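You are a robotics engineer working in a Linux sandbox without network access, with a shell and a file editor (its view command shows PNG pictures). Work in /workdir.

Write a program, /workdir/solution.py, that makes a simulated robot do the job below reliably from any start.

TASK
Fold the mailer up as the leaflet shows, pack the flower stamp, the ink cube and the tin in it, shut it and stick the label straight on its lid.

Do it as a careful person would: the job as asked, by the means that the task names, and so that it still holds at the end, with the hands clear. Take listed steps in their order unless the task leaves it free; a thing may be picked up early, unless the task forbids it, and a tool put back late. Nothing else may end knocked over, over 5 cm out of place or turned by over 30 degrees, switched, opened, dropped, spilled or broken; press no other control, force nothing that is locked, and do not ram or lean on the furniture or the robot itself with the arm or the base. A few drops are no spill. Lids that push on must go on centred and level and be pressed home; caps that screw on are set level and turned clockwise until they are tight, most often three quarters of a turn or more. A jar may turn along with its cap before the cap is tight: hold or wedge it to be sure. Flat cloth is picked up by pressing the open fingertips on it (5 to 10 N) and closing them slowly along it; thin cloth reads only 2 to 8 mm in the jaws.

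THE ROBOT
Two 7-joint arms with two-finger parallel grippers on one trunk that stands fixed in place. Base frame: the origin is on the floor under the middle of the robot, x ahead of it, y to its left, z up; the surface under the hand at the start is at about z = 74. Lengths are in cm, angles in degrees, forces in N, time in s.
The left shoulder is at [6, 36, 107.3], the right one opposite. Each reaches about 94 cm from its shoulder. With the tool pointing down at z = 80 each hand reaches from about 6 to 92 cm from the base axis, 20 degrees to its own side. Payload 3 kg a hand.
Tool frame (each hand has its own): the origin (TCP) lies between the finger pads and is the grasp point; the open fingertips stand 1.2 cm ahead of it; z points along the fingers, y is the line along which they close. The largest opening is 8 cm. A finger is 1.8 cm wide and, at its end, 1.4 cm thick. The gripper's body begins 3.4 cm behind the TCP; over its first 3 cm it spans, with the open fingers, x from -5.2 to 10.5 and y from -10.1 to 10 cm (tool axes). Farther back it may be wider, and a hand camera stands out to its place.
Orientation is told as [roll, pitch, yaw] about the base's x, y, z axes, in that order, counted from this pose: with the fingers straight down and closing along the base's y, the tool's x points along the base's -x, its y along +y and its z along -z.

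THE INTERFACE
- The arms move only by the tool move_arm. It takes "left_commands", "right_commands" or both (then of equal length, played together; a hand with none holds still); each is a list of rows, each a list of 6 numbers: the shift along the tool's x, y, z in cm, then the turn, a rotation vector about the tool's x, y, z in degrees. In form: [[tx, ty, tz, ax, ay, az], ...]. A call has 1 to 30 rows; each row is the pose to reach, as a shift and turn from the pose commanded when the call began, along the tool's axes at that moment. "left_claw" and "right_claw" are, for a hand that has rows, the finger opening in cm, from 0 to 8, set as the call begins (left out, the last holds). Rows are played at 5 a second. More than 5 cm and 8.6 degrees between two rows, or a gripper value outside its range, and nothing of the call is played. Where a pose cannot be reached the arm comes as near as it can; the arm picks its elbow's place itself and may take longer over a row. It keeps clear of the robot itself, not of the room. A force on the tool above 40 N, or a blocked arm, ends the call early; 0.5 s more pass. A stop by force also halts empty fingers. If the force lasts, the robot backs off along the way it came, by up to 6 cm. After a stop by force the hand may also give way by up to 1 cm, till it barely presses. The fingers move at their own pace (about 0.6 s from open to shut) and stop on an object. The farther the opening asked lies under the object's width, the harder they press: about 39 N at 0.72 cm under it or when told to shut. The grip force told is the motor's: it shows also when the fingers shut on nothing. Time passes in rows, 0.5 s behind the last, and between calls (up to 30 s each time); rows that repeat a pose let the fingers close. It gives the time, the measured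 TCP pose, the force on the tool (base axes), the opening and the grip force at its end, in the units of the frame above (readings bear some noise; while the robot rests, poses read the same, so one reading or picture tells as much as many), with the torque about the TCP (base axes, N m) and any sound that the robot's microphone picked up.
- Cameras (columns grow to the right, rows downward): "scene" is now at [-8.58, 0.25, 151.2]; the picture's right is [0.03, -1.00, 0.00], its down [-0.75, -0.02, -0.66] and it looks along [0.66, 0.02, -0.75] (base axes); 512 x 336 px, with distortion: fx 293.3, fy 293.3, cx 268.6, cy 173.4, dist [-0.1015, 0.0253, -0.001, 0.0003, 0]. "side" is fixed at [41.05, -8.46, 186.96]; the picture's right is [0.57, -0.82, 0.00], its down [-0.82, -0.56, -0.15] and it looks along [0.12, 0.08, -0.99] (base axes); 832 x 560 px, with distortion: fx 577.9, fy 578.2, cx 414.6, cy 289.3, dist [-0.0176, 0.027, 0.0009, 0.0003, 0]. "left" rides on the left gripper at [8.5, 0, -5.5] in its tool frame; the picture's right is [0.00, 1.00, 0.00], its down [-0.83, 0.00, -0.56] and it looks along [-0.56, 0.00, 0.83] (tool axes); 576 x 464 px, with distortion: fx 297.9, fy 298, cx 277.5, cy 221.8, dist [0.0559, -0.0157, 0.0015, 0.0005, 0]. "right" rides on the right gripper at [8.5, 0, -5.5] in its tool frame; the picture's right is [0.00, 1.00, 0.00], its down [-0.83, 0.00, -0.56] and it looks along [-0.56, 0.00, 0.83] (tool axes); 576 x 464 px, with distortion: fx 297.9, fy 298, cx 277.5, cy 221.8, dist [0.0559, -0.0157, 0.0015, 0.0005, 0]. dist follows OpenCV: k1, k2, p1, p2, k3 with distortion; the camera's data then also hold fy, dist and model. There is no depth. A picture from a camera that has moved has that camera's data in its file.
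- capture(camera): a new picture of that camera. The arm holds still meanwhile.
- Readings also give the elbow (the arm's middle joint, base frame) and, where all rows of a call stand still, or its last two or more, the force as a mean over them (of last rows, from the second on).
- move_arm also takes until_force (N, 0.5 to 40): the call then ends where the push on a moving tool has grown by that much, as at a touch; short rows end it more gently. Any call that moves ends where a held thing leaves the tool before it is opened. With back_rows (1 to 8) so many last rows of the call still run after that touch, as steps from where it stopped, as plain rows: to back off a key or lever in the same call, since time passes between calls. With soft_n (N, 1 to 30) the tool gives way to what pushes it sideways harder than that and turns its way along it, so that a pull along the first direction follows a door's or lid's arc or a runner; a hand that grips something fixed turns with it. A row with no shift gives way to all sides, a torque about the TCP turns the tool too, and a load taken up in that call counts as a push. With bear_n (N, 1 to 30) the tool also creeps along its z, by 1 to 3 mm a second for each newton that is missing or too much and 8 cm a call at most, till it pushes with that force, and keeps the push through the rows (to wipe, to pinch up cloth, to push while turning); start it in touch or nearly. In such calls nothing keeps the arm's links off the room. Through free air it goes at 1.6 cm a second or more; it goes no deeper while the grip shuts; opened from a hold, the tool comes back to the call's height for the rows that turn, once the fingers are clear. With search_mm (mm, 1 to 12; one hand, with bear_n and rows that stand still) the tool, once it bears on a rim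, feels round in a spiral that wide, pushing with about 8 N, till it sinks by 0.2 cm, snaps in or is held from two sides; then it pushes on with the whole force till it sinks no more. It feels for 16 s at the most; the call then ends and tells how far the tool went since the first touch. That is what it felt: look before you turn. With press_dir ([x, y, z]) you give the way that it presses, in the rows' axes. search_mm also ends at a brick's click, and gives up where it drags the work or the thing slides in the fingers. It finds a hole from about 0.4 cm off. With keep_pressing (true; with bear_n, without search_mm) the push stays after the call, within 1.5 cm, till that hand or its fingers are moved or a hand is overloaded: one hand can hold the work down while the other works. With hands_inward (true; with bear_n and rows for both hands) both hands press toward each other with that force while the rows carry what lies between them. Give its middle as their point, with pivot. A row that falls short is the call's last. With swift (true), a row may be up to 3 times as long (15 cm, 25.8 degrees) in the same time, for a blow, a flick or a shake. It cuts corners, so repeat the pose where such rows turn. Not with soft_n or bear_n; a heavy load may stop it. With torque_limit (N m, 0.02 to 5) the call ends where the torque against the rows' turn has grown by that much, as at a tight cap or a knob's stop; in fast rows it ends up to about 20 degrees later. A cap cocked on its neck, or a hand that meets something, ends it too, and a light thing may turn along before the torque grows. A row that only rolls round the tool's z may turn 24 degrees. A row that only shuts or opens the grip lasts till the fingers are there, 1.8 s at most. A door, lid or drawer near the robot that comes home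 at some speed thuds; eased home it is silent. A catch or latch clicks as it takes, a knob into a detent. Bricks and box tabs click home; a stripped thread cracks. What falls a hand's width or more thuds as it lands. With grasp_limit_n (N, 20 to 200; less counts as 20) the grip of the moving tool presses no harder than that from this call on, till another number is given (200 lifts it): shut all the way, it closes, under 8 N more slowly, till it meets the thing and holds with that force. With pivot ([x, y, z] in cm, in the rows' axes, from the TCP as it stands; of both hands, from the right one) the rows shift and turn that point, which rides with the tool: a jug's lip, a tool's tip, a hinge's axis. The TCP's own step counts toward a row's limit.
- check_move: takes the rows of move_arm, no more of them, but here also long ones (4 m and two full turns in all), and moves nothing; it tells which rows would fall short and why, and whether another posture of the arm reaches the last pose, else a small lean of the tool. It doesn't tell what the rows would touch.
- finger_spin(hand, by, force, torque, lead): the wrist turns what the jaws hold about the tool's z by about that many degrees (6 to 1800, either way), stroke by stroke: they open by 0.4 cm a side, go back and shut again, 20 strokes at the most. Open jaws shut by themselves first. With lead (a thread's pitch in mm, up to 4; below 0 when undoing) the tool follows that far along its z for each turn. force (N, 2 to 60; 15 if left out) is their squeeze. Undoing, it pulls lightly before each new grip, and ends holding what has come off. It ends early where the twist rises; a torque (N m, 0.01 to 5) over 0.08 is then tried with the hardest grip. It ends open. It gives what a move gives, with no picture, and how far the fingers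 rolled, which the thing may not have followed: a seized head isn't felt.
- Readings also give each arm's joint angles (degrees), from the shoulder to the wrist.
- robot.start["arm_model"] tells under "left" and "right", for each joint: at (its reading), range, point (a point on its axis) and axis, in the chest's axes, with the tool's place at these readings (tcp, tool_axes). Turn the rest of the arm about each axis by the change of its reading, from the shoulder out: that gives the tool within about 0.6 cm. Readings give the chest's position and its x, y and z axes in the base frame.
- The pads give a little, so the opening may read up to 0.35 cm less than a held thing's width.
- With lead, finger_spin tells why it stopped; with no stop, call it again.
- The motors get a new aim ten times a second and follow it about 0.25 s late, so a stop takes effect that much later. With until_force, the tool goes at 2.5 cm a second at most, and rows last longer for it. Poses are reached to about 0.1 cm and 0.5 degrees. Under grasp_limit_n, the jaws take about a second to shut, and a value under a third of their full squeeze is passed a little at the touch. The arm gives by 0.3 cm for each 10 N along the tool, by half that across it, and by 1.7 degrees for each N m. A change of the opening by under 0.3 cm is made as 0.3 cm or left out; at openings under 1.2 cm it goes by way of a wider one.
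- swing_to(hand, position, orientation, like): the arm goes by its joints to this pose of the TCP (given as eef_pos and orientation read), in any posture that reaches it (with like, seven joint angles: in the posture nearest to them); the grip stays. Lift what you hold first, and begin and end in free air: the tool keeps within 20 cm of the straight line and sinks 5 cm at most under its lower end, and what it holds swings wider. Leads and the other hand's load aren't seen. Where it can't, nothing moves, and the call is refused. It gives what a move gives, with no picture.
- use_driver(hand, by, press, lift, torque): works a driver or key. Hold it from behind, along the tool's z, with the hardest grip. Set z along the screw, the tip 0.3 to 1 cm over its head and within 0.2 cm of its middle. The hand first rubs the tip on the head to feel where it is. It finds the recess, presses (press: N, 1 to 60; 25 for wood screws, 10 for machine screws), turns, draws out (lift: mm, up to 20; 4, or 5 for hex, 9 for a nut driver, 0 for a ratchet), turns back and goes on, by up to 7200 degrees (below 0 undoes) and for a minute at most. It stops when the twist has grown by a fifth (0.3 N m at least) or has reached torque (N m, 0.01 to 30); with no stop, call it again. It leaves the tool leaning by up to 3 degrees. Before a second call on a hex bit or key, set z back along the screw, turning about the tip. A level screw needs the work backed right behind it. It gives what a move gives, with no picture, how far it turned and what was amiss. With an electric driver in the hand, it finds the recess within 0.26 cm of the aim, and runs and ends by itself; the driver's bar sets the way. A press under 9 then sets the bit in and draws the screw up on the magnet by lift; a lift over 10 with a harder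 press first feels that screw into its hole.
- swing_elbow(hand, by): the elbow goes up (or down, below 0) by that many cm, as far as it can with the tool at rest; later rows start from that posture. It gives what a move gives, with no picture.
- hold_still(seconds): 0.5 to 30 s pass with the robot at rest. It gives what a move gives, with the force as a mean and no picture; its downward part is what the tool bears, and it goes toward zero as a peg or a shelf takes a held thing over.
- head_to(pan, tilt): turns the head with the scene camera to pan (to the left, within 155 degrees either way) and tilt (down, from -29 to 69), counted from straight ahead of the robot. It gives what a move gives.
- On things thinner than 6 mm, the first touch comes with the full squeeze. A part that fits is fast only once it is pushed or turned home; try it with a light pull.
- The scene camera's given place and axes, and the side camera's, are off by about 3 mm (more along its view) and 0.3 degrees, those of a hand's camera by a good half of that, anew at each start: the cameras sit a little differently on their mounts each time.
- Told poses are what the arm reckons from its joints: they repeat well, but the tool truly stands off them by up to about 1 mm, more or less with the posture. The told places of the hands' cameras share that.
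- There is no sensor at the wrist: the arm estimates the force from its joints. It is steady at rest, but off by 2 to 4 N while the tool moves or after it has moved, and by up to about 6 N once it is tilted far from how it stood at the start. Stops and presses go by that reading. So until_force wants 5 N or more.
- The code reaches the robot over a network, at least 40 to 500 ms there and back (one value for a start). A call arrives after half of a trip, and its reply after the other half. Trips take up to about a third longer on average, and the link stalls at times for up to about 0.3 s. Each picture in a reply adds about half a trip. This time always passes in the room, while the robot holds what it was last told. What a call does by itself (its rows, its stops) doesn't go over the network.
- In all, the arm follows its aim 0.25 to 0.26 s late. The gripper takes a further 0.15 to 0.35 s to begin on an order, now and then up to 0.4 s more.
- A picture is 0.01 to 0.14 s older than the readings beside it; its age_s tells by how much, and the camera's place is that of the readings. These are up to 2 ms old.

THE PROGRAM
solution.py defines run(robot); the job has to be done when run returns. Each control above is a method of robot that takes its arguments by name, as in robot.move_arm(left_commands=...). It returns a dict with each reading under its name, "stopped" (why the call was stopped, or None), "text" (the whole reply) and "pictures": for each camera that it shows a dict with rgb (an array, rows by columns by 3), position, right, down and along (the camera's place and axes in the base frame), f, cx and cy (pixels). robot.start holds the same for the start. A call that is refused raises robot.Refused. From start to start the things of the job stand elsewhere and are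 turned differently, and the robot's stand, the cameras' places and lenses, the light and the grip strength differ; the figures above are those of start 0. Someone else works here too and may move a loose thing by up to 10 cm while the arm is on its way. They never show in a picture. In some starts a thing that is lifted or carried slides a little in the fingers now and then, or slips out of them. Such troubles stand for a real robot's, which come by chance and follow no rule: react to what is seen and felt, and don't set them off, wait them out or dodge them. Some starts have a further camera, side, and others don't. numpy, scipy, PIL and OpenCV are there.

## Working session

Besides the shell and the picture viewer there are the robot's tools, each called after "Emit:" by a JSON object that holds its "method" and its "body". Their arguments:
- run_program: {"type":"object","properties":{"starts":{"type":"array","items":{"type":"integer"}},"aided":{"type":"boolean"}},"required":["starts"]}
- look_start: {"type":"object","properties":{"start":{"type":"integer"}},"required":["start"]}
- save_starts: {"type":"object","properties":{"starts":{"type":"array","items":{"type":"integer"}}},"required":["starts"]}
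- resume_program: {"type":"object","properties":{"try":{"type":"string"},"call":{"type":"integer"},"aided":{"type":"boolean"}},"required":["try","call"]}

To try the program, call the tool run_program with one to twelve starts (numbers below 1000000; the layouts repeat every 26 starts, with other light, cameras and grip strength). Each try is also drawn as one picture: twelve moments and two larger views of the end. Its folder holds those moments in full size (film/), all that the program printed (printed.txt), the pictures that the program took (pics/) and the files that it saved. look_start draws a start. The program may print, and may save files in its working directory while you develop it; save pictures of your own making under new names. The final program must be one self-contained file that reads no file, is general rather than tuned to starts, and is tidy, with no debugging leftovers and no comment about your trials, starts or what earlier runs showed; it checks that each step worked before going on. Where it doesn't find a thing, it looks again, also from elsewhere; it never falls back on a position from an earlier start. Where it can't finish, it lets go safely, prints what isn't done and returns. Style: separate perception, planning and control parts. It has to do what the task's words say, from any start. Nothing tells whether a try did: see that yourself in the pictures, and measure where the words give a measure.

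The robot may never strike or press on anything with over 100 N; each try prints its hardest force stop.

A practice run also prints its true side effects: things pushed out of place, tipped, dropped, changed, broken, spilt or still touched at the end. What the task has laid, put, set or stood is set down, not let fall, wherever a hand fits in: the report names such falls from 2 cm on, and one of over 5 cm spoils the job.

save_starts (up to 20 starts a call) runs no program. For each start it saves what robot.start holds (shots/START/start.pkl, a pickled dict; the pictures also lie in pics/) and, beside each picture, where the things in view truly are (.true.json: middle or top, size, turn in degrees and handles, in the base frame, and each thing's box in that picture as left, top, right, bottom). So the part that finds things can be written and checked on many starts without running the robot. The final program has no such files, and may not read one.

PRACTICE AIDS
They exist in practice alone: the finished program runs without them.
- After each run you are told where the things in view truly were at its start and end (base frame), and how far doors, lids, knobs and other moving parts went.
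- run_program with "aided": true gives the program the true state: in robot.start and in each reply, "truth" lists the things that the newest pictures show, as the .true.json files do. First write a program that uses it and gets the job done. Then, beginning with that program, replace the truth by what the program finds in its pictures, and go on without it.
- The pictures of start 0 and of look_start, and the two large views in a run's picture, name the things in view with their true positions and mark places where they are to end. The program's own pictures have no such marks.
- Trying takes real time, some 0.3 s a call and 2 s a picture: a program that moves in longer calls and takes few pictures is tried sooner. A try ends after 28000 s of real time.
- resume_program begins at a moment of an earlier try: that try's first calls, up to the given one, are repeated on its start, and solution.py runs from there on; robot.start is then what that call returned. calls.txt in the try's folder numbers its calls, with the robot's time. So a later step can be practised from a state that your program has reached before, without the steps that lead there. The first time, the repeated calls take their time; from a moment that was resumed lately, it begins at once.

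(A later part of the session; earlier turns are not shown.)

Emit:
{"method": "run_program", "body": {"starts": [26,27,30,35,64,65,68,71], "aided": true}}

```text
start 26: the program ran to its end; ended at 262 s after 106 calls; force stops 1, the hardest at 40 N; side effects: kit box right roll is still touched; kit box right inner is still touched; picture: runs/065_start26/film.png
truly, at the start (base frame, cm): mailer middle [57.5, -1.6, 74.1], turned -125.0 degrees; flower stamp middle [47.2, 45.4, 75.8], turned 29.0 degrees; mailer inside top [57.8, -1.8, 74.2], turned -125.0 degrees; ink cube middle [50.6, 37.9, 75.8], turned 19.0 degrees; tin middle [54.1, 30.3, 75.7], turned 25.0 degrees; label middle [63.3, -33.8, 81.5], turned -69.0 degrees; project board middle [50.6, 37.9, 74.4], turned 25.0 degrees; mailer right back ear middle [58.5, -15.6, 74.1], turned to 0.0 degrees (shut 90.0, open 0.0); mailer right outer wall middle [50.8, -11.2, 74.1], turned to -0.0 degrees (shut 90.0, open 0.0); mailer right wall top middle [48.9, -13.9, 74.1], turned to 0.0 degrees (shut 90.0, open 0.0); mailer back wall middle [64.9, -6.7, 74.1], turned to -0.0 degrees (shut 90.0, open 0.0); mailer right inner wall middle [47.1, -16.6, 74.1], turned to 0.0 degrees (shut 90.0, open 0.0); mailer right lid wing middle [66.5, -20.1, 74.1], turned to 0.0 degrees (shut 90.0, open 0.0); mailer right front ear middle [44.0, -5.6, 74.1], turned to -0.0 degrees (shut 90.0, open 0.0); mailer lid middle [72.1, -11.7, 74.1], turned to 0.0 degrees (shut 90.0, open 0.0); mailer front wall middle [50.2, 3.5, 74.1], turned to 0.0 degrees (shut 90.0, open 0.0)
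truly, at the end (base frame, cm): mailer middle [48.8, -5.6, 74.1], turned -95.0 degrees; flower stamp middle [47.2, 45.4, 75.8], turned 29.0 degrees; mailer inside top [49.2, -5.6, 74.2], turned -95.0 degrees; ink cube middle [50.6, 37.9, 75.8], turned 19.0 degrees; tin middle [54.1, 30.3, 75.7], turned 25.0 degrees; label middle [63.3, -33.8, 81.5], turned -69.0 degrees; mailer right wall top middle [47.6, -20.6, 74.1], turned to -1.0 degrees (shut 90.0, open 0.0); mailer right outer wall middle [47.9, -17.2, 74.1], turned to -0.0 degrees (shut 90.0, open 0.0); mailer right inner wall middle [47.4, -23.8, 74.1], turned to 1.1 degrees (shut 90.0, open 0.0); mailer right front ear middle [41.2, -16.0, 76.9], turned to -0.9 degrees (shut 90.0, open 0.0); mailer right back ear middle [54.8, -17.0, 76.9], turned to -0.9 degrees (shut 90.0, open 0.0); mailer front wall middle [42.1, -5.1, 77.0], turned to 73.2 degrees (shut 90.0, open 0.0); mailer left front ear middle [45.1, 2.5, 77.7], turned to 102.0 degrees (shut 90.0, open 0.0); mailer right lid wing middle [57.9, -16.4, 85.5], turned to 0.3 degrees (shut 90.0, open 0.0); mailer left outer wall middle [49.7, 6.1, 74.1], turned to 0.0 degrees (shut 90.0, open 0.0); mailer back wall middle [55.7, -6.1, 77.0], turned to 70.1 degrees (shut 90.0, open 0.0)
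truly, parts that move: mailer right back ear turns from 90 (shut) to 0 (open) degrees: 0 at the start, -8.3 to 0.3 on the way, -0.9 at the end; mailer right outer wall turns from 90 (shut) to 0 (open) degrees: -0 at the start, -0.3 to 0.6 on the way, -0 at the end; mailer right wall top turns from 90 (shut) to 0 (open) degrees: 0 at the start, -1 to 0 on the way, -1 at the end; mailer back wall turns from 90 (shut) to 0 (open) degrees: -0 at the start, -0 to 144.5 on the way, 70.1 at the end; mailer right inner wall turns from 90 (shut) to 0 (open) degrees: 0 at the start, 0 to 1.1 on the way, 1.1 at the end; mailer right lid wing turns from 90 (shut) to 0 (open) degrees: 0 at the start, 0 to 0.3 on the way, 0.3 at the end; mailer right front ear turns from 90 (shut) to 0 (open) degrees: -0 at the start, -9.3 to -0 on the way, -0.9 at the end; mailer lid turns from 90 (shut) to 0 (open) degrees: 0 at the start, -3.9 to 3.1 on the way, 1.3 at the end

start 27: the program ran to its end; ended at 274 s after 104 calls; force stops 0; side effects: kit box right inner is still touched; picture: runs/065_start27/film.png
truly, at the start (base frame, cm): mailer middle [60.8, -3.3, 74.1], turned -19.0 degrees; flower stamp middle [55.2, 48.6, 75.8], turned 38.0 degrees; mailer inside top [60.9, -2.9, 74.2], turned -19.0 degrees; ink cube middle [59.9, 41.8, 75.8], turned 28.0 degrees; tin middle [64.6, 35.0, 75.7], turned 34.0 degrees; label middle [59.7, -28.0, 81.5], turned -90.0 degrees; project board middle [59.9, 41.8, 74.4], turned 34.0 degrees; mailer right front ear middle [68.3, -15.1, 74.1], turned to -0.0 degrees (shut 90.0, open 0.0); mailer right outer wall middle [71.9, -7.1, 74.1], turned to -0.0 degrees (shut 90.0, open 0.0); mailer tuck flap middle [69.2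, 21.6, 74.1], turned to -0.0 degrees (shut 90.0, open 0.0); label feeder middle [64.0, -28.0, 77.7], turned -90.0 degrees; mailer right wall top middle [75.0, -8.1, 74.1], turned to 0.0 degrees (shut 90.0, open 0.0); mailer front wall middle [57.9, -11.7, 74.1], turned to 0.0 degrees (shut 90.0, open 0.0); mailer left lid wing middle [57.0, 16.9, 74.1], turned to 0.0 degrees (shut 90.0, open 0.0); mailer right inner wall middle [78.1, -9.2, 74.1], turned to 0.0 degrees (shut 90.0, open 0.0); mailer right back ear middle [74.0, 1.5, 74.1], turned to 0.0 degrees (shut 90.0, open 0.0)
truly, at the end (base frame, cm): mailer middle [47.3, 2.2, 74.1], turned -89.0 degrees; flower stamp middle [55.2, 48.6, 75.8], turned 38.0 degrees; mailer inside top [47.7, 2.2, 74.2], turned -89.0 degrees; ink cube middle [59.9, 41.8, 75.8], turned 28.0 degrees; tin middle [64.6, 35.0, 75.7], turned 34.0 degrees; label middle [59.7, -28.0, 81.5], turned -90.0 degrees; mailer right wall top middle [47.5, -12.8, 74.1], turned to -1.0 degrees (shut 90.0, open 0.0); mailer right inner wall middle [47.6, -16.1, 74.1], turned to 1.1 degrees (shut 90.0, open 0.0); mailer right outer wall middle [47.5, -9.5, 74.1], turned to -0.0 degrees (shut 90.0, open 0.0); mailer front wall middle [41.2, 2.1, 77.2], turned to 86.2 degrees (shut 90.0, open 0.0); mailer right front ear middle [41.4, -8.8, 77.0], turned to -0.8 degrees (shut 90.0, open 0.0); mailer left front ear middle [43.7, 10.4, 77.2], turned to 91.7 degrees (shut 90.0, open 0.0); mailer right back ear middle [53.7, -8.6, 77.0], turned to -0.9 degrees (shut 90.0, open 0.0); mailer left back ear middle [50.8, 10.7, 77.3], turned to 87.9 degrees (shut 90.0, open 0.0); mailer left outer wall middle [47.1, 13.9, 74.1], turned to -0.0 degrees (shut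 90.0, open 0.0); mailer right lid wing middle [54.5, -7.8, 86.1], turned to 0.5 degrees (shut 90.0, open 0.0)
truly, parts that move: mailer right front ear turns from 90 (shut) to 0 (open) degrees: -0 at the start, -10.9 to -0 on the way, -0.8 at the end; mailer right outer wall turns from 90 (shut) to 0 (open) degrees: -0 at the start, -0.1 to 0.6 on the way, -0 at the end; mailer tuck flap turns from 90 (shut) to 0 (open) degrees: -0 at the start, -0 to 0.3 on the way, 0.2 at the end; mailer right wall top turns from 90 (shut) to 0 (open) degrees: 0 at the start, -1 to 0 on the way, -1 at the end; mailer front wall turns from 90 (shut) to 0 (open) degrees: 0 at the start, 0 to 146.2 on the way, 86.2 at the end; mailer left lid wing turns from 90 (shut) to 0 (open) degrees: 0 at the start, -29 to 0.8 on the way, -7.8 at the end; mailer right inner wall turns from 90 (shut) to 0 (open) degrees: 0 at the start, 0 to 1.1 on the way, 1.1 at the end; mailer right back ear turns from 90 (shut) to 0 (open) degrees: 0 at the start, -9.5 to 0.6 on the way, -0.9 at the end

start 30: the program ran to its end; ended at 339 s after 140 calls; force stops 0; side effects: kit box right inner is still touched; picture: runs/065_start30/film.png
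truly, at the start (base frame, cm): mailer middle [54.6, -9.7, 74.1], turned -95.0 degrees; flower stamp middle [54.9, 19.7, 75.8], turned 156.0 degrees; mailer inside top [55.0, -9.8, 74.2], turned -95.0 degrees; ink cube middle [58.8, 27.0, 75.8], turned 146.0 degrees; tin middle [62.7, 34.3, 75.7], turned 152.0 degrees; label middle [62.4, -38.6, 81.5], turned -98.0 degrees; label feeder middle [66.6, -39.2, 77.7], turned -98.0 degrees; mailer right inner wall middle [53.0, -28.0, 74.1], turned to 0.0 degrees (shut 90.0, open 0.0); mailer right wall top middle [53.3, -24.7, 74.1], turned to 0.0 degrees (shut 90.0, open 0.0); mailer right back ear middle [62.4, -21.4, 74.1], turned to 0.0 degrees (shut 90.0, open 0.0); mailer right outer wall middle [53.6, -21.4, 74.1], turned to -0.0 degrees (shut 90.0, open 0.0); mailer right lid wing middle [71.6, -21.3, 74.1], turned to 0.0 degrees (shut 90.0, open 0.0); mailer right front ear middle [44.9, -19.9, 74.1], turned to -0.0 degrees (shut 90.0, open 0.0); mailer back wall middle [63.5, -10.5, 74.1], turned to -0.0 degrees (shut 90.0, open 0.0); project board middle [58.8, 27.0, 74.4], turned 152.0 degrees; mailer lid middle [72.3, -11.3, 74.1], turned to -0.0 degrees (shut 90.0, open 0.0)
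truly, at the end (base frame, cm): mailer middle [46.7, -11.4, 74.1], turned -88.0 degrees; flower stamp middle [54.9, 19.7, 75.8], turned 156.0 degrees; mailer inside top [47.1, -11.3, 74.2], turned -88.0 degrees; ink cube middle [58.8, 27.0, 75.8], turned 146.0 degrees; tin middle [62.7, 34.3, 75.7], turned 152.0 degrees; label middle [62.4, -38.6, 81.5], turned -98.0 degrees; mailer right wall top middle [47.2, -26.4, 74.1], turned to -0.9 degrees (shut 90.0, open 0.0); mailer right inner wall middle [47.3, -29.7, 74.1], turned to 1.0 degrees (shut 90.0, open 0.0); mailer right outer wall middle [47.1, -23.1, 74.1], turned to -0.0 degrees (shut 90.0, open 0.0); mailer left inner wall middle [46.3, 1.8, 81.2], turned to 62.3 degrees (shut 90.0, open 0.0); mailer right front ear middle [41.0, -22.5, 77.0], turned to -0.8 degrees (shut 90.0, open 0.0); mailer left front ear middle [43.1, -3.1, 77.2], turned to 89.2 degrees (shut 90.0, open 0.0); mailer right back ear middle [53.4, -22.1, 77.0], turned to -1.0 degrees (shut 90.0, open 0.0); mailer left lid wing middle [54.3, -1.1, 86.0], turned to -9.0 degrees (shut 90.0, open 0.0); mailer left wall top middle [46.3, 2.3, 78.1], turned to 1.4 degrees (shut 90.0, open 0.0); mailer left back ear middle [50.2, -2.9, 77.4], turned to 88.9 degrees (shut 90.0, open 0.0)
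truly, parts that move: mailer right inner wall turns from 90 (shut) to 0 (open) degrees: 0 at the start, 0 to 1 on the way, 1 at the end; mailer right wall top turns from 90 (shut) to 0 (open) degrees: 0 at the start, -0.9 to 0 on the way, -0.9 at the end; mailer right back ear turns from 90 (shut) to 0 (open) degrees: 0 at the start, -6.5 to 0.1 on the way, -1 at the end; mailer right outer wall turns from 90 (shut) to 0 (open) degrees: -0 at the start, -0.2 to 0.6 on the way, -0 at the end; mailer right lid wing turns from 90 (shut) to 0 (open) degrees: 0 at the start, 0 to 0.1 on the way, 0.1 at the end; mailer right front ear turns from 90 (shut) to 0 (open) degrees: -0 at the start, -13.5 to -0 on the way, -0.8 at the end; mailer back wall turns from 90 (shut) to 0 (open) degrees: -0 at the start, -0 to 143.6 on the way, 69.7 at the end; mailer lid turns from 90 (shut) to 0 (open) degrees: -0 at the start, -4.1 to 3.7 on the way, 3.7 at the end

start 35: the program ran to its end; ended at 263 s after 111 calls; force stops 0; side effects: kit box right inner is still touched; picture: runs/065_start35/film.png
truly, at the start (base frame, cm): mailer middle [43.2, 7.6, 74.1], turned -64.0 degrees; flower stamp middle [51.9, 34.4, 75.9], turned -73.0 degrees; mailer inside top [43.6, 7.8, 74.2], turned -64.0 degrees; ink cube middle [43.8, 32.5, 75.9], turned -83.0 degrees; tin middle [35.7, 30.6, 75.9], turned -77.0 degrees; label middle [52.8, -28.7, 81.5], turned -84.0 degrees; project board middle [43.8, 32.5, 74.6], turned -77.0 degrees; mailer right front ear middle [40.1, -6.1, 74.1], turned to -0.0 degrees (shut 90.0, open 0.0); mailer right outer wall middle [48.4, -2.9, 74.1], turned to -0.0 degrees (shut 90.0, open 0.0); mailer right wall top middle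 [49.8, -5.9, 74.1], turned to 0.0 degrees (shut 90.0, open 0.0); mailer left lid wing middle [55.0, 24.5, 74.1], turned to 0.0 degrees (shut 90.0, open 0.0); mailer front wall middle [35.2, 3.7, 74.1], turned to -0.0 degrees (shut 90.0, open 0.0); mailer right inner wall middle [51.3, -8.9, 74.1], turned to 0.0 degrees (shut 90.0, open 0.0); mailer left back ear middle [46.4, 21.3, 74.1], turned to 0.0 degrees (shut 90.0, open 0.0); mailer right back ear middle [55.9, 1.6, 74.1], turned to -0.0 degrees (shut 90.0, open 0.0); mailer left inner wall middle [35.2, 24.1, 74.1], turned to -0.0 degrees (shut 90.0, open 0.0)
truly, at the end (base frame, cm): mailer middle [45.0, 1.6, 74.1], turned -88.0 degrees; flower stamp middle [52.0, 38.1, 75.8], turned -72.0 degrees; mailer inside top [45.4, 1.6, 74.2], turned -88.0 degrees; ink cube middle [44.0, 36.1, 75.8], turned -82.0 degrees; tin middle [35.9, 34.2, 75.7], turned -76.0 degrees; label middle [52.8, -28.7, 81.5], turned -84.0 degrees; mailer right wall top middle [45.4, -13.4, 74.1], turned to -1.0 degrees (shut 90.0, open 0.0); mailer right inner wall middle [45.5, -16.7, 74.1], turned to 1.2 degrees (shut 90.0, open 0.0); mailer right outer wall middle [45.3, -10.1, 74.1], turned to -0.0 degrees (shut 90.0, open 0.0); mailer right front ear middle [38.8, -9.5, 77.0], turned to -0.9 degrees (shut 90.0, open 0.0); mailer right back ear middle [52.2, -9.1, 76.9], turned to -1.0 degrees (shut 90.0, open 0.0); mailer left lid wing middle [55.1, 12.0, 85.3], turned to -11.0 degrees (shut 90.0, open 0.0); mailer left back ear middle [49.1, 10.2, 77.8], turned to 87.4 degrees (shut 90.0, open 0.0); mailer left wall top middle [44.5, 16.6, 74.1], turned to 0.5 degrees (shut 90.0, open 0.0); mailer left front ear middle [40.8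, 9.9, 77.5], turned to 89.8 degrees (shut 90.0, open 0.0); mailer left inner wall middle [44.4, 19.9, 74.2], turned to 1.1 degrees (shut 90.0, open 0.0)
truly, parts that move: mailer right front ear turns from 90 (shut) to 0 (open) degrees: -0 at the start, -11.5 to -0 on the way, -0.9 at the end; mailer right outer wall turns from 90 (shut) to 0 (open) degrees: -0 at the start, -0.1 to 0.6 on the way, -0 at the end; mailer right wall top turns from 90 (shut) to 0 (open) degrees: 0 at the start, -1 to 0 on the way, -1 at the end; mailer left lid wing turns from 90 (shut) to 0 (open) degrees: 0 at the start, -25.7 to 1 on the way, -11 at the end; mailer front wall turns from 90 (shut) to 0 (open) degrees: -0 at the start, -0 to 146.5 on the way, 77.3 at the end; mailer right inner wall turns from 90 (shut) to 0 (open) degrees: 0 at the start, 0 to 1.2 on the way, 1.2 at the end; mailer left back ear turns from 90 (shut) to 0 (open) degrees: 0 at the start, -8.5 to 148.9 on the way, 87.4 at the end; mailer right back ear turns from 90 (shut) to 0 (open) degrees: -0 at the start, -8.5 to 0.5 on the way, -1 at the end

start 64: the program ran to its end; ended at 839 s after 374 calls; force stops 0; side effects: none; picture: runs/065_start64/film.png
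truly, at the start (base frame, cm): mailer middle [49.5, 3.6, 74.1], turned 138.0 degrees; flower stamp middle [53.2, 31.6, 75.8], turned 64.0 degrees; mailer inside top [49.2, 3.4, 74.2], turned 138.0 degrees; ink cube middle [60.3, 27.4, 75.8], turned 54.0 degrees; tin middle [67.5, 23.2, 75.7], turned 60.0 degrees; label middle [53.0, -34.9, 81.5], turned -59.0 degrees; project board middle [60.3, 27.4, 74.4], turned 60.0 degrees; mailer right front ear middle [47.2, 17.5, 74.1], turned to -0.0 degrees (shut 90.0, open 0.0); mailer left back ear middle [51.8, -10.2, 74.1], turned to 0.0 degrees (shut 90.0, open 0.0); mailer front wall middle [55.4, 10.3, 74.1], turned to 0.0 degrees (shut 90.0, open 0.0); mailer left outer wall middle [58.2, -4.1, 74.1], turned to -0.0 degrees (shut 90.0, open 0.0); mailer left wall top middle [60.7, -6.3, 74.1], turned to 0.0 degrees (shut 90.0, open 0.0); mailer left lid wing middle [45.1, -16.5, 74.1], turned to 0.0 degrees (shut 90.0, open 0.0); mailer left inner wall middle [63.2, -8.5, 74.1], turned to 0.0 degrees (shut 90.0, open 0.0); mailer back wall middle [43.6, -3.1, 74.1], turned to -0.0 degrees (shut 90.0, open 0.0); mailer right outer wall middle [40.8, 11.4, 74.1], turned to -0.0 degrees (shut 90.0, open 0.0)
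truly, at the end (base frame, cm): mailer middle [45.2, 8.0, 74.1], turned -92.0 degrees; flower stamp middle [42.9, 5.9, 75.1], turned 87.0 degrees; mailer inside top [45.6, 8.0, 74.2], turned -92.0 degrees; ink cube middle [43.3, 11.2, 75.1], turned 88.0 degrees; tin middle [47.2, 8.6, 75.0], turned 97.0 degrees; label middle [45.8, 5.8, 80.2], turned -93.0 degrees; mailer lid middle [45.3, 8.0, 80.1], turned to 91.5 degrees (shut 90.0, open 0.0); mailer right wall top middle [44.9, -0.4, 80.3], turned to 84.9 degrees (shut 90.0, open 0.0); mailer right lid wing middle [44.9, 0.4, 77.8], turned to 95.1 degrees (shut 90.0, open 0.0); mailer back wall middle [51.0, 7.7, 77.2], turned to 90.6 degrees (shut 90.0, open 0.0); mailer left wall top middle [45.6, 16.4, 80.3], turned to 94.9 degrees (shut 90.0, open 0.0); mailer right inner wall middle [44.9, -0.1, 77.3], turned to 94.4 degrees (shut 90.0, open 0.0); mailer right outer wall middle [44.9, -0.6, 77.2], turned to 89.6 degrees (shut 90.0, open 0.0); mailer right back ear middle [48.1, -0.5, 77.0], turned to 89.5 degrees (shut 90.0, open 0.0); mailer tuck flap middle [39.6, 8.2, 77.1], turned to 88.1 degrees (shut 90.0, open 0.0); mailer front wall middle [39.4, 8.2, 77.2], turned to 89.4 degrees (shut 90.0, open 0.0)
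truly, parts that move: mailer right front ear turns from 90 (shut) to 0 (open) degrees: -0 at the start, -7.6 to 161 on the way, 89.5 at the end; mailer left back ear turns from 90 (shut) to 0 (open) degrees: 0 at the start, -11 to 150.8 on the way, 89.5 at the end; mailer front wall turns from 90 (shut) to 0 (open) degrees: 0 at the start, 0 to 144.6 on the way, 89.4 at the end; mailer left outer wall turns from 90 (shut) to 0 (open) degrees: -0 at the start, -1.5 to 90.4 on the way, 89.6 at the end; mailer left wall top turns from 90 (shut) to 0 (open) degrees: 0 at the start, -3.5 to 96.6 on the way, 94.9 at the end; mailer left lid wing turns from 90 (shut) to 0 (open) degrees: 0 at the start, -29.3 to 168 on the way, 98.3 at the end; mailer left inner wall turns from 90 (shut) to 0 (open) degrees: 0 at the start, 0 to 137.7 on the way, 84.3 at the end; mailer back wall turns from 90 (shut) to 0 (open) degrees: -0 at the start, -0.1 to 145.9 on the way, 90.6 at the end

start 65: the program ran to its end; ended at 783 s after 360 calls; force stops 6, the hardest at 49 N; side effects: kit box flap is still touched; picture: runs/065_start65/film.png
truly, at the start (base frame, cm): mailer middle [44.7, 11.9, 74.1], turned -105.0 degrees; flower stamp middle [37.9, 44.6, 75.8], turned 81.0 degrees; mailer inside top [45.1, 11.8, 74.2], turned -105.0 degrees; ink cube middle [46.0, 42.7, 75.8], turned 71.0 degrees; tin middle [54.1, 40.8, 75.7], turned 77.0 degrees; label middle [54.0, -21.4, 81.5], turned -111.0 degrees; project board middle [46.0, 42.7, 74.4], turned 77.0 degrees; mailer lid middle [61.9, 7.3, 74.1], turned to 0.0 degrees (shut 90.0, open 0.0); mailer tuck flap middle [70.1, 5.0, 74.1], turned to -0.0 degrees (shut 90.0, open 0.0); mailer right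 lid wing middle [59.4, -2.5, 74.1], turned to 0.0 degrees (shut 90.0, open 0.0); mailer back wall middle [53.4, 9.6, 74.1], turned to -0.0 degrees (shut 90.0, open 0.0); mailer left lid wing middle [64.7, 17.0, 74.1], turned to 0.0 degrees (shut 90.0, open 0.0); mailer right back ear middle [50.3, -0.9, 74.1], turned to 0.0 degrees (shut 90.0, open 0.0); leaflet middle [88.9, -1.9, 87.3], turned -89.0 degrees; mailer left back ear middle [56.1, 20.2, 74.1], turned to 0.0 degrees (shut 90.0, open 0.0); mailer left inner wall middle [49.5, 29.6, 74.1], turned to 0.0 degrees (shut 90.0, open 0.0)
truly, at the end (base frame, cm): mailer middle [42.6, 25.1, 77.6], turned -90.0 degrees; flower stamp middle [38.4, 22.3, 76.4], turned 90.0 degrees; mailer inside top [43.0, 25.1, 77.8], turned -90.0 degrees; ink cube middle [38.5, 26.7, 76.9], turned 90.0 degrees; tin middle [41.9, 23.6, 78.1], turned 111.0 degrees; label middle [54.0, -21.4, 81.5], turned -111.0 degrees; mailer tuck flap middle [39.2, 23.1, 98.0], turned to -34.1 degrees (shut 90.0, open 0.0); mailer lid middle [42.3, 23.8, 90.4], turned to 8.8 degrees (shut 90.0, open 0.0); mailer left lid wing middle [40.3, 31.4, 90.1], turned to 96.2 degrees (shut 90.0, open 0.0); mailer right lid wing middle [40.2, 16.4, 88.5], turned to 93.3 degrees (shut 90.0, open 0.0); mailer back wall middle [46.7, 24.6, 82.8], turned to 89.3 degrees (shut 90.0, open 0.0); mailer left wall top middle [40.1, 32.9, 84.0], turned to 94.7 degrees (shut 90.0, open 0.0); mailer left back ear middle [44.4, 33.0, 82.5], turned to 89.5 degrees (shut 90.0, open 0.0); mailer left inner wall middle [41.4, 32.9, 81.2], turned to 84.7 degrees (shut 90.0, open 0.0); mailer left outer wall middle [41.4, 33.4, 81.2], turned to 89.6 degrees (shut 90.0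, open 0.0); mailer right wall top middle [40.0, 16.2, 82.3], turned to 95.6 degrees (shut 90.0, open 0.0)
truly, parts that move: mailer lid turns from 90 (shut) to 0 (open) degrees: 0 at the start, -12.1 to 76.8 on the way, 8.8 at the end; mailer tuck flap turns from 90 (shut) to 0 (open) degrees: -0 at the start, -97.7 to 0.1 on the way, -34.1 at the end; mailer right lid wing turns from 90 (shut) to 0 (open) degrees: 0 at the start, 0 to 159.6 on the way, 93.3 at the end; mailer back wall turns from 90 (shut) to 0 (open) degrees: -0 at the start, -0 to 144 on the way, 89.3 at the end; mailer left lid wing turns from 90 (shut) to 0 (open) degrees: 0 at the start, -25.1 to 163.8 on the way, 96.2 at the end; mailer right back ear turns from 90 (shut) to 0 (open) degrees: 0 at the start, -7.3 to 155.4 on the way, 89.6 at the end; mailer left back ear turns from 90 (shut) to 0 (open) degrees: 0 at the start, -7.3 to 149.5 on the way, 89.5 at the end; mailer left inner wall turns from 90 (shut) to 0 (open) degrees: 0 at the start, 0 to 130.9 on the way, 84.7 at the end

start 68: the program ran to its end; ended at 974 s after 461 calls; force stops 14, the hardest at 44 N; side effects: none; picture: runs/065_start68/film.png
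truly, at the start (base frame, cm): mailer middle [41.3, 7.3, 74.1], turned -102.0 degrees; flower stamp middle [45.5, 50.8, 75.8], turned -8.0 degrees; mailer inside top [41.7, 7.2, 74.2], turned -102.0 degrees; ink cube middle [43.8, 42.6, 75.8], turned -18.0 degrees; tin middle [42.0, 34.5, 75.7], turned -12.0 degrees; label middle [45.3, -25.3, 81.5], turned -67.0 degrees; project board middle [43.8, 42.6, 74.4], turned -12.0 degrees; mailer right back ear middle [47.6, -5.3, 74.1], turned to 0.0 degrees (shut 90.0, open 0.0); mailer right lid wing middle [56.8, -6.4, 74.1], turned to 0.0 degrees (shut 90.0, open 0.0); mailer right outer wall middle [38.9, -4.2, 74.1], turned to -0.0 degrees (shut 90.0, open 0.0); mailer back wall middle [50.1, 5.4, 74.1], turned to -0.0 degrees (shut 90.0, open 0.0); mailer right wall top middle [38.2, -7.4, 74.1], turned to 0.0 degrees (shut 90.0, open 0.0); mailer right inner wall middle [37.5, -10.7, 74.1], turned to 0.0 degrees (shut 90.0, open 0.0); mailer lid middle [58.7, 3.5, 74.1], turned to 0.0 degrees (shut 90.0, open 0.0); label feeder middle [49.2, -23.6, 77.7], turned -67.0 degrees; mailer right front ear middle [30.4, -1.6, 74.1], turned to -0.0 degrees (shut 90.0, open 0.0)
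truly, at the end (base frame, cm): mailer middle [46.1, 16.2, 74.1], turned -93.0 degrees; flower stamp middle [43.9, 14.0, 75.1], turned 87.0 degrees; mailer inside top [46.5, 16.1, 74.2], turned -93.0 degrees; ink cube middle [44.2, 19.5, 75.1], turned -5.0 degrees; tin middle [48.0, 16.8, 75.0], turned 27.0 degrees; label middle [46.3, 14.1, 80.2], turned -93.0 degrees; mailer lid middle [46.2, 16.2, 80.1], turned to 91.5 degrees (shut 90.0, open 0.0); mailer right wall top middle [45.8, 7.8, 80.3], turned to 87.8 degrees (shut 90.0, open 0.0); mailer right lid wing middle [45.8, 8.6, 77.8], turned to 95.1 degrees (shut 90.0, open 0.0); mailer back wall middle [51.9, 15.9, 77.2], turned to 90.6 degrees (shut 90.0, open 0.0); mailer left wall top middle [46.5, 24.5, 80.3], turned to 96.1 degrees (shut 90.0, open 0.0); mailer right inner wall middle [45.8, 8.1, 77.3], turned to 91.5 degrees (shut 90.0, open 0.0); mailer right outer wall middle [45.8, 7.6, 77.2], turned to 89.6 degrees (shut 90.0, open 0.0); mailer right back ear middle [49.0, 7.7, 77.0], turned to 89.5 degrees (shut 90.0, open 0.0); mailer tuck flap middle [40.5, 16.4, 77.1], turned to 88.1 degrees (shut 90.0, open 0.0); mailer front wall middle [40.3, 16.4, 77.2], turned to 89.5 degrees (shut 90.0, open 0.0)
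truly, parts that move: mailer right back ear turns from 90 (shut) to 0 (open) degrees: 0 at the start, -4.6 to 156 on the way, 89.5 at the end; mailer right lid wing turns from 90 (shut) to 0 (open) degrees: 0 at the start, -1 to 162 on the way, 95.1 at the end; mailer right outer wall turns from 90 (shut) to 0 (open) degrees: -0 at the start, -5.6 to 90.4 on the way, 89.6 at the end; mailer back wall turns from 90 (shut) to 0 (open) degrees: -0 at the start, -0.2 to 141.4 on the way, 90.6 at the end; mailer right wall top turns from 90 (shut) to 0 (open) degrees: 0 at the start, -3.5 to 89.2 on the way, 87.8 at the end; mailer right inner wall turns from 90 (shut) to 0 (open) degrees: 0 at the start, 0 to 141.3 on the way, 91.5 at the end; mailer lid turns from 90 (shut) to 0 (open) degrees: 0 at the start, -5 to 91.5 on the way, 91.5 at the end; mailer right front ear turns from 90 (shut) to 0 (open) degrees: -0 at the start, -10.1 to 157 on the way, 89.5 at the end

start 71: the program ran to its end; ended at 375 s after 164 calls; force stops 5, the hardest at 42 N; side effects: kit box right inner is still touched; picture: runs/065_start71/film.png
truly, at the start (base frame, cm): mailer middle [41.1, -3.2, 74.1], turned -81.0 degrees; flower stamp middle [47.4, 25.3, 75.8], turned -105.0 degrees; mailer inside top [41.5, -3.2, 74.2], turned -81.0 degrees; ink cube middle [39.5, 27.9, 75.8], turned -115.0 degrees; tin middle [31.6, 30.5, 75.7], turned -109.0 degrees; label middle [44.8, -35.8, 81.5], turned -74.0 degrees; project board middle [39.5, 27.9, 74.4], turned -109.0 degrees; mailer left inner wall middle [38.2, 14.8, 74.1], turned to 0.0 degrees (shut 90.0, open 0.0); mailer right back ear middle [51.5, -12.6, 74.1], turned to 0.0 degrees (shut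 90.0, open 0.0); mailer left back ear middle [48.0, 9.0, 74.1], turned to 0.0 degrees (shut 90.0, open 0.0); mailer right lid wing middle [60.4, -10.4, 74.1], turned to 0.0 degrees (shut 90.0, open 0.0); mailer left wall top middle [38.7, 11.6, 74.1], turned to 0.0 degrees (shut 90.0, open 0.0); mailer left lid wing middle [57.2, 9.6, 74.1], turned to 0.0 degrees (shut 90.0, open 0.0); mailer right outer wall middle [42.9, -14.8, 74.1], turned to -0.0 degrees (shut 90.0, open 0.0); mailer back wall middle [49.9, -1.8, 74.1], turned to -0.0 degrees (shut 90.0, open 0.0); mailer right wall top middle [43.4, -18.1, 74.1], turned to 0.0 degrees (shut 90.0, open 0.0)
truly, at the end (base frame, cm): mailer middle [43.6, -6.9, 74.1], turned -108.0 degrees; flower stamp middle [48.4, 28.0, 75.8], turned -101.0 degrees; mailer inside top [44.0, -7.0, 74.2], turned -108.0 degrees; ink cube middle [40.4, 30.2, 75.8], turned -111.0 degrees; tin middle [32.4, 32.4, 75.7], turned -105.0 degrees; label middle [44.8, -35.8, 81.5], turned -74.0 degrees; mailer right wall top middle [39.0, -21.2, 74.1], turned to -0.9 degrees (shut 90.0, open 0.0); mailer right inner wall middle [38.0, -24.3, 74.1], turned to 1.0 degrees (shut 90.0, open 0.0); mailer right outer wall middle [40.0, -18.0, 74.1], turned to -0.0 degrees (shut 90.0, open 0.0); mailer left inner wall middle [47.7, 5.7, 81.2], turned to 62.4 degrees (shut 90.0, open 0.0); mailer right front ear middle [33.6, -15.1, 76.8], turned to -0.9 degrees (shut 90.0, open 0.0); mailer right back ear middle [46.7, -19.4, 76.9], turned to -0.7 degrees (shut 90.0, open 0.0); mailer left wall top middle [47.8, 6.1, 78.1], turned to 1.4 degrees (shut 90.0, open 0.0); mailer left back ear middle [50.7, 0.4, 77.7], turned to 72.8 degrees (shut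 90.0, open 0.0); mailer left outer wall middle [47.0, 3.6, 76.0], turned to 38.1 degrees (shut 90.0, open 0.0); mailer left front ear middle [40.4, 5.7, 76.8], turned to -1.3 degrees (shut 90.0, open 0.0)
truly, parts that move: mailer left inner wall turns from 90 (shut) to 0 (open) degrees: 0 at the start, 0 to 121.1 on the way, 62.4 at the end; mailer right back ear turns from 90 (shut) to 0 (open) degrees: 0 at the start, -11.1 to 0.4 on the way, -0.7 at the end; mailer left back ear turns from 90 (shut) to 0 (open) degrees: 0 at the start, -11.1 to 114.1 on the way, 72.8 at the end; mailer right lid wing turns from 90 (shut) to 0 (open) degrees: 0 at the start, 0 to 0.1 on the way, 0.1 at the end; mailer left wall top turns from 90 (shut) to 0 (open) degrees: 0 at the start, -2.7 to 12.2 on the way, 1.4 at the end; mailer left lid wing turns from 90 (shut) to 0 (open) degrees: 0 at the start, -33.1 to 1 on the way, -15.2 at the end; mailer right outer wall turns from 90 (shut) to 0 (open) degrees: -0 at the start, -0.2 to 0.6 on the way, -0 at the end; mailer back wall turns from 90 (shut) to 0 (open) degrees: -0 at the start, -0 to 145.9 on the way, 72 at the end
```

```bash
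cd /workdir; cat L2 S T; for s in 26 27 30 35 64 65 68 71; do echo "--- $s"; grep -E "RETRY|TROUBLE|SLIPPED|BAD LOOK|label at" runs/065_start$s/log.txt | cut -c1-260; done
```

```text
#!/bin/bash
# L2 run start [from-pattern]
sed -n "/${3:-==}/,\$p" runs/$1_start$2/log.txt | sed -E 's/ (Ro|Rt|Ri|Rfe|Rbe|Lfe|Lbe|Lo|Lt|Li|F|B)=(89|90|91)//g' | cut -c1-${W:-200}
#!/bin/bash
# S run pattern starts...
r=$(printf %03d $1); pat=$2; shift 2
for s in "$@"; do echo "--- $s"; grep -E "$pat|>>|Trouble|Error|TRUTH" runs/${r}_start$s/log.txt | sed -E "s/  +/ /g; s/ q=.*//; s/f~-?[0-9]+ ?//; s/b~-?[0-9]+ ?//; s/ w=0.0//; s/squeeze/s/; s/\[ /[/g; s/'(line|e) [0-9]+, in /'/g; s/\(the readings are.*//; s/\([0-9.,-]+ -?[0-9]+ 0\) //" | cut -c1-${W:-130} | tr '\n' ';' | sed 's/; s /, /g; s/;/\n/g'; done
#!/bin/bash
# T run start lines [from pattern]
f=/workdir/runs/$(printf %03d $1)_start$2/log.txt
echo "--- $1/$2"; if [ -n "$4" ]; then sed -n "/$4/,\$p" $f | head -$3; else tail -$3 $f; fi | sed -E "s/ q=.*//; s/  +/ /g; s/'(line|e) [0-9]+, in /'/g; s/\[ /[/g" | cut -c1-${W:-260}
--- 26
   TROUBLE ['persist', '<lambda>', 'crease_ears', 'right_walls', 'go', 'go', 'move', '<run_path>.Trouble: a move was cut short'] [[13, 17, 32, 139, -20, 27, 63], [18, 24, 5, 144, 53, 10, -119]]
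   TROUBLE ['persist', '<lambda>', 'crease_ears', 'right_walls', 'go', 'go', 'move', '<run_path>.Trouble: a move was cut short', 'run', '<module>', 'fold_side', 'fold_ears', 'persist', 'draw_back', 'let_go', 'lift_off', 'shift', 'go', 'move', '<run_path>.Troub
--- 27
   TROUBLE ['persist', '<lambda>', 'crease_ears', 'right_walls', 'go', 'go', 'move', '<run_path>.Trouble: a move was cut short'] [[-11, 19, 47, 145, -35, 24, 68], [21, 26, 10, 141, 45, 8, -104]]
   TROUBLE ['persist', '<lambda>', 'crease_ears', 'right_walls', 'go', 'go', 'move', '<run_path>.Trouble: a move was cut short', 'run', '<module>', 'fold_side', 'fold_ears', 'persist', 'draw_back', 'let_go', 'lift_off', 'shift', 'go', 'move', '<run_path>.Troub
--- 30
   RETRY the front wall did not rise
   TROUBLE ['persist', 'attempt', 'draw_side_up', 'go', 'go', 'move', '<run_path>.Trouble: a move was cut short'] [[51, 25, -4, 116, -11, 51, 57], [20, 23, -4, 145, 59, 15, -133]]
   TROUBLE ['persist', 'attempt', 'draw_side_up', 'go', 'go', 'move', '<run_path>.Trouble: a move was cut short', 'run', '<module>', 'fold_side', 'raise_side', 'persist', 'draw_back', 'let_go', 'lift_off', 'shift', 'go', 'move', '<run_path>.Trouble: a move was
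--- 35
   TROUBLE ['persist', '<lambda>', 'crease_ears', 'right_walls', 'go', 'go', 'move', '<run_path>.Trouble: a move was cut short'] [[-44, 48, 69, 119, 150, -32, -209], [18, 25, 14, 144, 45, 6, -106]]
   TROUBLE ['persist', '<lambda>', 'crease_ears', 'right_walls', 'go', 'go', 'move', '<run_path>.Trouble: a move was cut short', 'run', '<module>', 'fold_side', 'fold_ears', 'persist', 'draw_back', 'let_go', 'lift_off', 'shift', 'go', 'move', '<run_path>.Troub
--- 64
   label at (array([0.18, 0.31, 0.  ]), np.float64(-1.8584780408195146e-15))
--- 65
   TROUBLE ['persist', '<lambda>', 'lift_front', 'feel_edge', "<run_path>.Trouble: a panel's edge was not felt"] [[5, 20, 9, 157, -63, 3, 62], [30, 47, 13, 99, 31, 46, -149]]
   RETRY the front wall did not rise
   TROUBLE ['persist', 'attempt', 'tuck_in', 'go', 'go', 'move', '<run_path>.Trouble: a move was cut short'] [[14, -4, 22, 154, 10, 37, -68], [94, 20, -37, 142, 141, 24, -144]]
   BAD LOOK
   RETRY the lid does not stay shut
   TROUBLE ['run', '<module>', 'shut_lid', 'persist', '<run_path>.Trouble: the lid does not stay shut'] [[4, -24, 10, 151, 5, 52, -79], [48, -11, -13, 139, -3, 51, -51]]
--- 68
   TROUBLE ['persist', '<lambda>', 'crease_ears', 'crease_ear', 'go', 'go', 'move', '<run_path>.Trouble: a move was cut short'] [[-78, -40, 118, 142, 85, 46, -30], [26, 25, 21, 146, 69, -2, -103]]
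   TROUBLE ['persist', 'attempt', 'lift_flap', 'feel_edge', "<run_path>.Trouble: a panel's edge was not felt"] [[-108, -36, 134, 144, 73, 26, -51], [31, 25, 16, 145, 75, 0, -108]]
   RETRY the left side did not rise
   TROUBLE ['persist', 'attempt', 'roll_side', 'go', 'go', 'move', '<run_path>.Trouble: a move was cut short'] [[28, 17, 4, 147, -3, 12, 24], [38, 24, 8, 145, 81, 3, -115]]
   RETRY the left side did not lock
   TROUBLE ['persist', 'attempt', 'roll_side', 'go', 'go', 'move', '<run_path>.Trouble: a move was cut short'] [[50, 18, -13, 146, 17, 15, 7], [39, 24, 7, 145, 79, 3, -112]]
   RETRY the left side did not lock
   label at (array([-0.29, -0.36,  0.  ]), np.float64(-0.5000000000000085))
--- 71
   RETRY the front wall did not rise
   TROUBLE ['persist', '<lambda>', 'crease_ears', 'go', 'go', 'move', '<run_path>.Trouble: a move was cut short'] [[19, 16, 15, 154, -25, 0, 87], [42, 20, -7, 151, 93, 10, -135]]
   TROUBLE ['persist', 'attempt', 'draw_side_up', 'go', 'go', 'move', '<run_path>.Trouble: a move was cut short'] [[19, 21, 25, 125, -32, 47, 51], [53, 21, -19, 152, 101, 14, -136]]
   TROUBLE ['persist', 'attempt', 'draw_side_up', 'go', 'go', 'move', '<run_path>.Trouble: a move was cut short', 'run', '<module>', 'fold_side', 'raise_side', 'persist', 'draw_back', 'let_go', 'lift_off', 'shift', 'go', 'move', '<run_path>.Trouble: a move was
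```

```bash
cd /workdir && for s in 26 27 30 35 71; do ./T 65 $s 9 | cut -c1-330; done
```

```text
--- 65/26
226 back ear back: f~63 b~68 (48.8,-5.6,0.1 -95 0) Lfe=-2 Lbe=73 | l p=[-10.2 -0.31 4.08] F=[1.6 0.8 1.2] w=5.98 H=20
231 at front ear: b~68 (48.8,-5.6,0.1 -95 0) F=54 | l p=[-10.17 -6.45 4.01] F=[1.2 1.4 1.4] w=5.98 H=20
242 deep front ear: (48.8,-5.6,0.1 -95 0) F=52 B=70 Lfe=172 Lbe=73 | l p=[-2.06 -2.74 4.31] F=[-0.1 1.3 1.6] w=5.98 H=22
245 front ear back: b~68 (48.8,-5.6,0.1 -95 0) F=68 Lfe=102 Lbe=73 | l p=[-7.4 -1.78 4.12] F=[1. 2.1 1.4] w=5.98 H=21
 >> 261.4 c105 ['left hand out of reach, approached as far as the arm can: row 2 (row 2: the arm would meet the other arm; short by 1.0 cm and 0.0 degrees)']
 TROUBLE ['persist', '<lambda>', 'crease_ears', 'right_walls', 'go', 'go', 'move', '<run_path>.Trouble: a move was cut short'] [[13, 17, 32, 139, -20, 27, 63], [18, 24, 5, 144, 53, 10, -119]]
 >> 262.3 c106 ['left hand out of reach, approached as far as the arm can: row 1 (row 1: the arm would meet the other arm; short by 3.0 cm and 0.0 degrees)']
 TROUBLE ['persist', '<lambda>', 'crease_ears', 'right_walls', 'go', 'go', 'move', '<run_path>.Trouble: a move was cut short', 'run', '<module>', 'fold_side', 'fold_ears', 'persist', 'draw_back', 'let_go', 'lift_off', 'shift', 'go', 'move', '<run_path>.Trouble
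== end call 106
--- 65/27
236 back ear back: f~83 b~73 (47.3,2.2,0.1 -89 0) Lbe=88 | l p=[-10.11 -0.37 4.16] F=[1.2 -1.5 0.2] w=5.98 H=22
241 at front ear: b~73 (47.3,2.2,0.1 -89 0) F=86 Lbe=88 | l p=[-10.12 -6.59 4.1 ] F=[-0.8 0. 1. ] w=5.98 H=21
253 deep front ear: (47.3,2.2,0.1 -89 0) F=77 B=73 Lfe=156 Lbe=88 | l p=[-2.08 -2.89 4.42] F=[0. 0.2 1.1] w=5.98 H=22
255 front ear back: b~73 (47.3,2.2,0.1 -89 0) F=77 Lfe=92 Lbe=88 | l p=[-7.47 -1.96 4.17] F=[0.9 -0.2 0.4] w=5.98 H=22
 >> 272.4 c103 ['left hand out of reach, approached as far as the arm can: row 2 (row 2: the arm would meet the other arm; short by 2.8 cm and 0.0 degrees)']
 TROUBLE ['persist', '<lambda>', 'crease_ears', 'right_walls', 'go', 'go', 'move', '<run_path>.Trouble: a move was cut short'] [[-11, 19, 47, 145, -35, 24, 68], [21, 26, 10, 141, 45, 8, -104]]
 >> 273.5 c104 ['left hand out of reach, approached as far as the arm can: row 1 (row 1: the arm would meet the other arm; short by 3.0 cm and 0.0 degrees)']
 TROUBLE ['persist', '<lambda>', 'crease_ears', 'right_walls', 'go', 'go', 'move', '<run_path>.Trouble: a move was cut short', 'run', '<module>', 'fold_side', 'fold_ears', 'persist', 'draw_back', 'let_go', 'lift_off', 'shift', 'go', 'move', '<run_path>.Trouble
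== end call 104
--- 65/30
318 behind: f~86 b~81 (46.7,-11.4,0.1 -88 0) Li=25 Lfe=89 | l p=[-22.96 -1.03 2.2 ] F=[1. -0.7 -0.9] w=0.0 H=21
324 over, felt 0.14: f~85 b~81 (46.7,-11.4,0.1 -88 0) Lo=2 Lt=11 Li=121 Lfe=89 Lbe=89 | l p=[-12.98 -1.04 5.31] F=[-0.6 -1.2 -0.3] w=0.0 H=20
325 inner up: f~85 b~81 (46.7,-11.4,0.1 -88 0) Li=66 Lfe=89 Lw=-9 | l p=[-18.19 -1.04 9.86] F=[1.3 -0.6 0.2] w=0.0 H=23
332 pinched: f~85 b~81 (46.7,-11.4,0.1 -88 0) Lt=4 Li=84 Lfe=89 Lbe=89 | l p=[-15.22 -1.07 5.49] F=[0.9 -0.7 1. ] w=0.16 H=20
 >> 336.4 c138 ['left hand out of reach, approached as far as the arm can: row 17 (row 17: the arm would meet the other arm; short by 0.8 cm and 1.0 degrees)']
 TROUBLE ['persist', 'attempt', 'draw_side_up', 'go', 'go', 'move', '<run_path>.Trouble: a move was cut short'] [[51, 25, -4, 116, -11, 51, 57], [20, 23, -4, 145, 59, 15, -133]]
 >> 338.9 c140 ['left hand out of reach, approached as far as the arm can: row 1 (row 1: the arm would meet the other arm; short by 2.6 cm and 0.0 degrees)']
 TROUBLE ['persist', 'attempt', 'draw_side_up', 'go', 'go', 'move', '<run_path>.Trouble: a move was cut short', 'run', '<module>', 'fold_side', 'raise_side', 'persist', 'draw_back', 'let_go', 'lift_off', 'shift', 'go', 'move', '<run_path>.Trouble: a move was c
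== end call 140
--- 65/35
240 back ear back: f~85 b~71 (44.9,1.6,0.1 -88 0) Lbe=88 | l p=[-10.23 -0.27 4.09] F=[0.6 -1.4 0.4] w=5.99 H=20
244 at front ear: b~73 (45.0,1.6,0.1 -88 0) F=86 Lbe=87 | l p=[-10.22 -6.55 4.08] F=[0.1 -0.3 0.1] w=5.99 H=23
256 deep front ear: (45.0,1.6,0.1 -88 0) F=77 B=70 Lfe=153 Lbe=87 | l p=[-2.13 -2.83 4.32] F=[0.2 1. -0.5] w=5.99 H=21
258 front ear back: b~71 (45.0,1.6,0.1 -88 0) F=77 Lfe=90 Lbe=87 | l p=[-7.5 -1.89 4.21] F=[0.4 0.5 -1.1] w=5.99 H=22
 >> 261.9 c110 ['left hand out of reach, approached as far as the arm can: row 13 (row 13: joint 6, 7 at its end (1 is at the shoulder); short by 1.1 cm and 8.0 degrees)']
 TROUBLE ['persist', '<lambda>', 'crease_ears', 'right_walls', 'go', 'go', 'move', '<run_path>.Trouble: a move was cut short'] [[-44, 48, 69, 119, 150, -32, -209], [18, 25, 14, 144, 45, 6, -106]]
 >> 262.6 c111 ['left hand out of reach, approached as far as the arm can: row 1 (row 1: joint 6, 7 at its end (1 is at the shoulder); short by 2.1 cm and 1.0 degrees)']
 TROUBLE ['persist', '<lambda>', 'crease_ears', 'right_walls', 'go', 'go', 'move', '<run_path>.Trouble: a move was cut short', 'run', '<module>', 'fold_side', 'fold_ears', 'persist', 'draw_back', 'let_go', 'lift_off', 'shift', 'go', 'move', '<run_path>.Trouble
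== end call 111
--- 65/71
353 behind: f~67 b~71 (43.6,-6.9,0.1 -108 0) Li=26 Lbe=73 | l p=[-23.2 -1.05 2.12] F=[-0.7 0.5 0.4] w=0.0 H=22
359 over, felt -0.17: f~67 b~71 (43.6,-6.9,0.1 -108 0) Lo=4 Lt=11 Li=121 Lbe=73 | l p=[-13.28 -1.07 5.28] F=[-1.9 1.2 -0.4] w=0.0 H=21
361 inner up: f~67 b~71 (43.6,-6.9,0.1 -108 0) Li=66 Lbe=73 | l p=[-18.07 -1.1 9.62] F=[0.9 0.7 -0.7] w=0.0 H=19
368 pinched: f~67 b~71 (43.6,-6.9,0.1 -108 0) Lt=4 Li=85 Lbe=73 | l p=[-15.23 -1.05 5.46] F=[-0.4 1.8 0. ] w=0.15 H=21
 >> 372.4 c162 ['left hand out of reach, approached as far as the arm can: row 17 (row 17: the arm would meet the other arm; short by 0.8 cm and 1.0 degrees)']
 TROUBLE ['persist', 'attempt', 'draw_side_up', 'go', 'go', 'move', '<run_path>.Trouble: a move was cut short'] [[19, 21, 25, 125, -32, 47, 51], [53, 21, -19, 152, 101, 14, -136]]
 >> 375.0 c164 ['left hand out of reach, approached as far as the arm can: row 1 (row 1: the arm would meet the other arm; short by 2.5 cm and 0.0 degrees)']
 TROUBLE ['persist', 'attempt', 'draw_side_up', 'go', 'go', 'move', '<run_path>.Trouble: a move was cut short', 'run', '<module>', 'fold_side', 'raise_side', 'persist', 'draw_back', 'let_go', 'lift_off', 'shift', 'go', 'move', '<run_path>.Trouble: a move was c
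== end call 164
```

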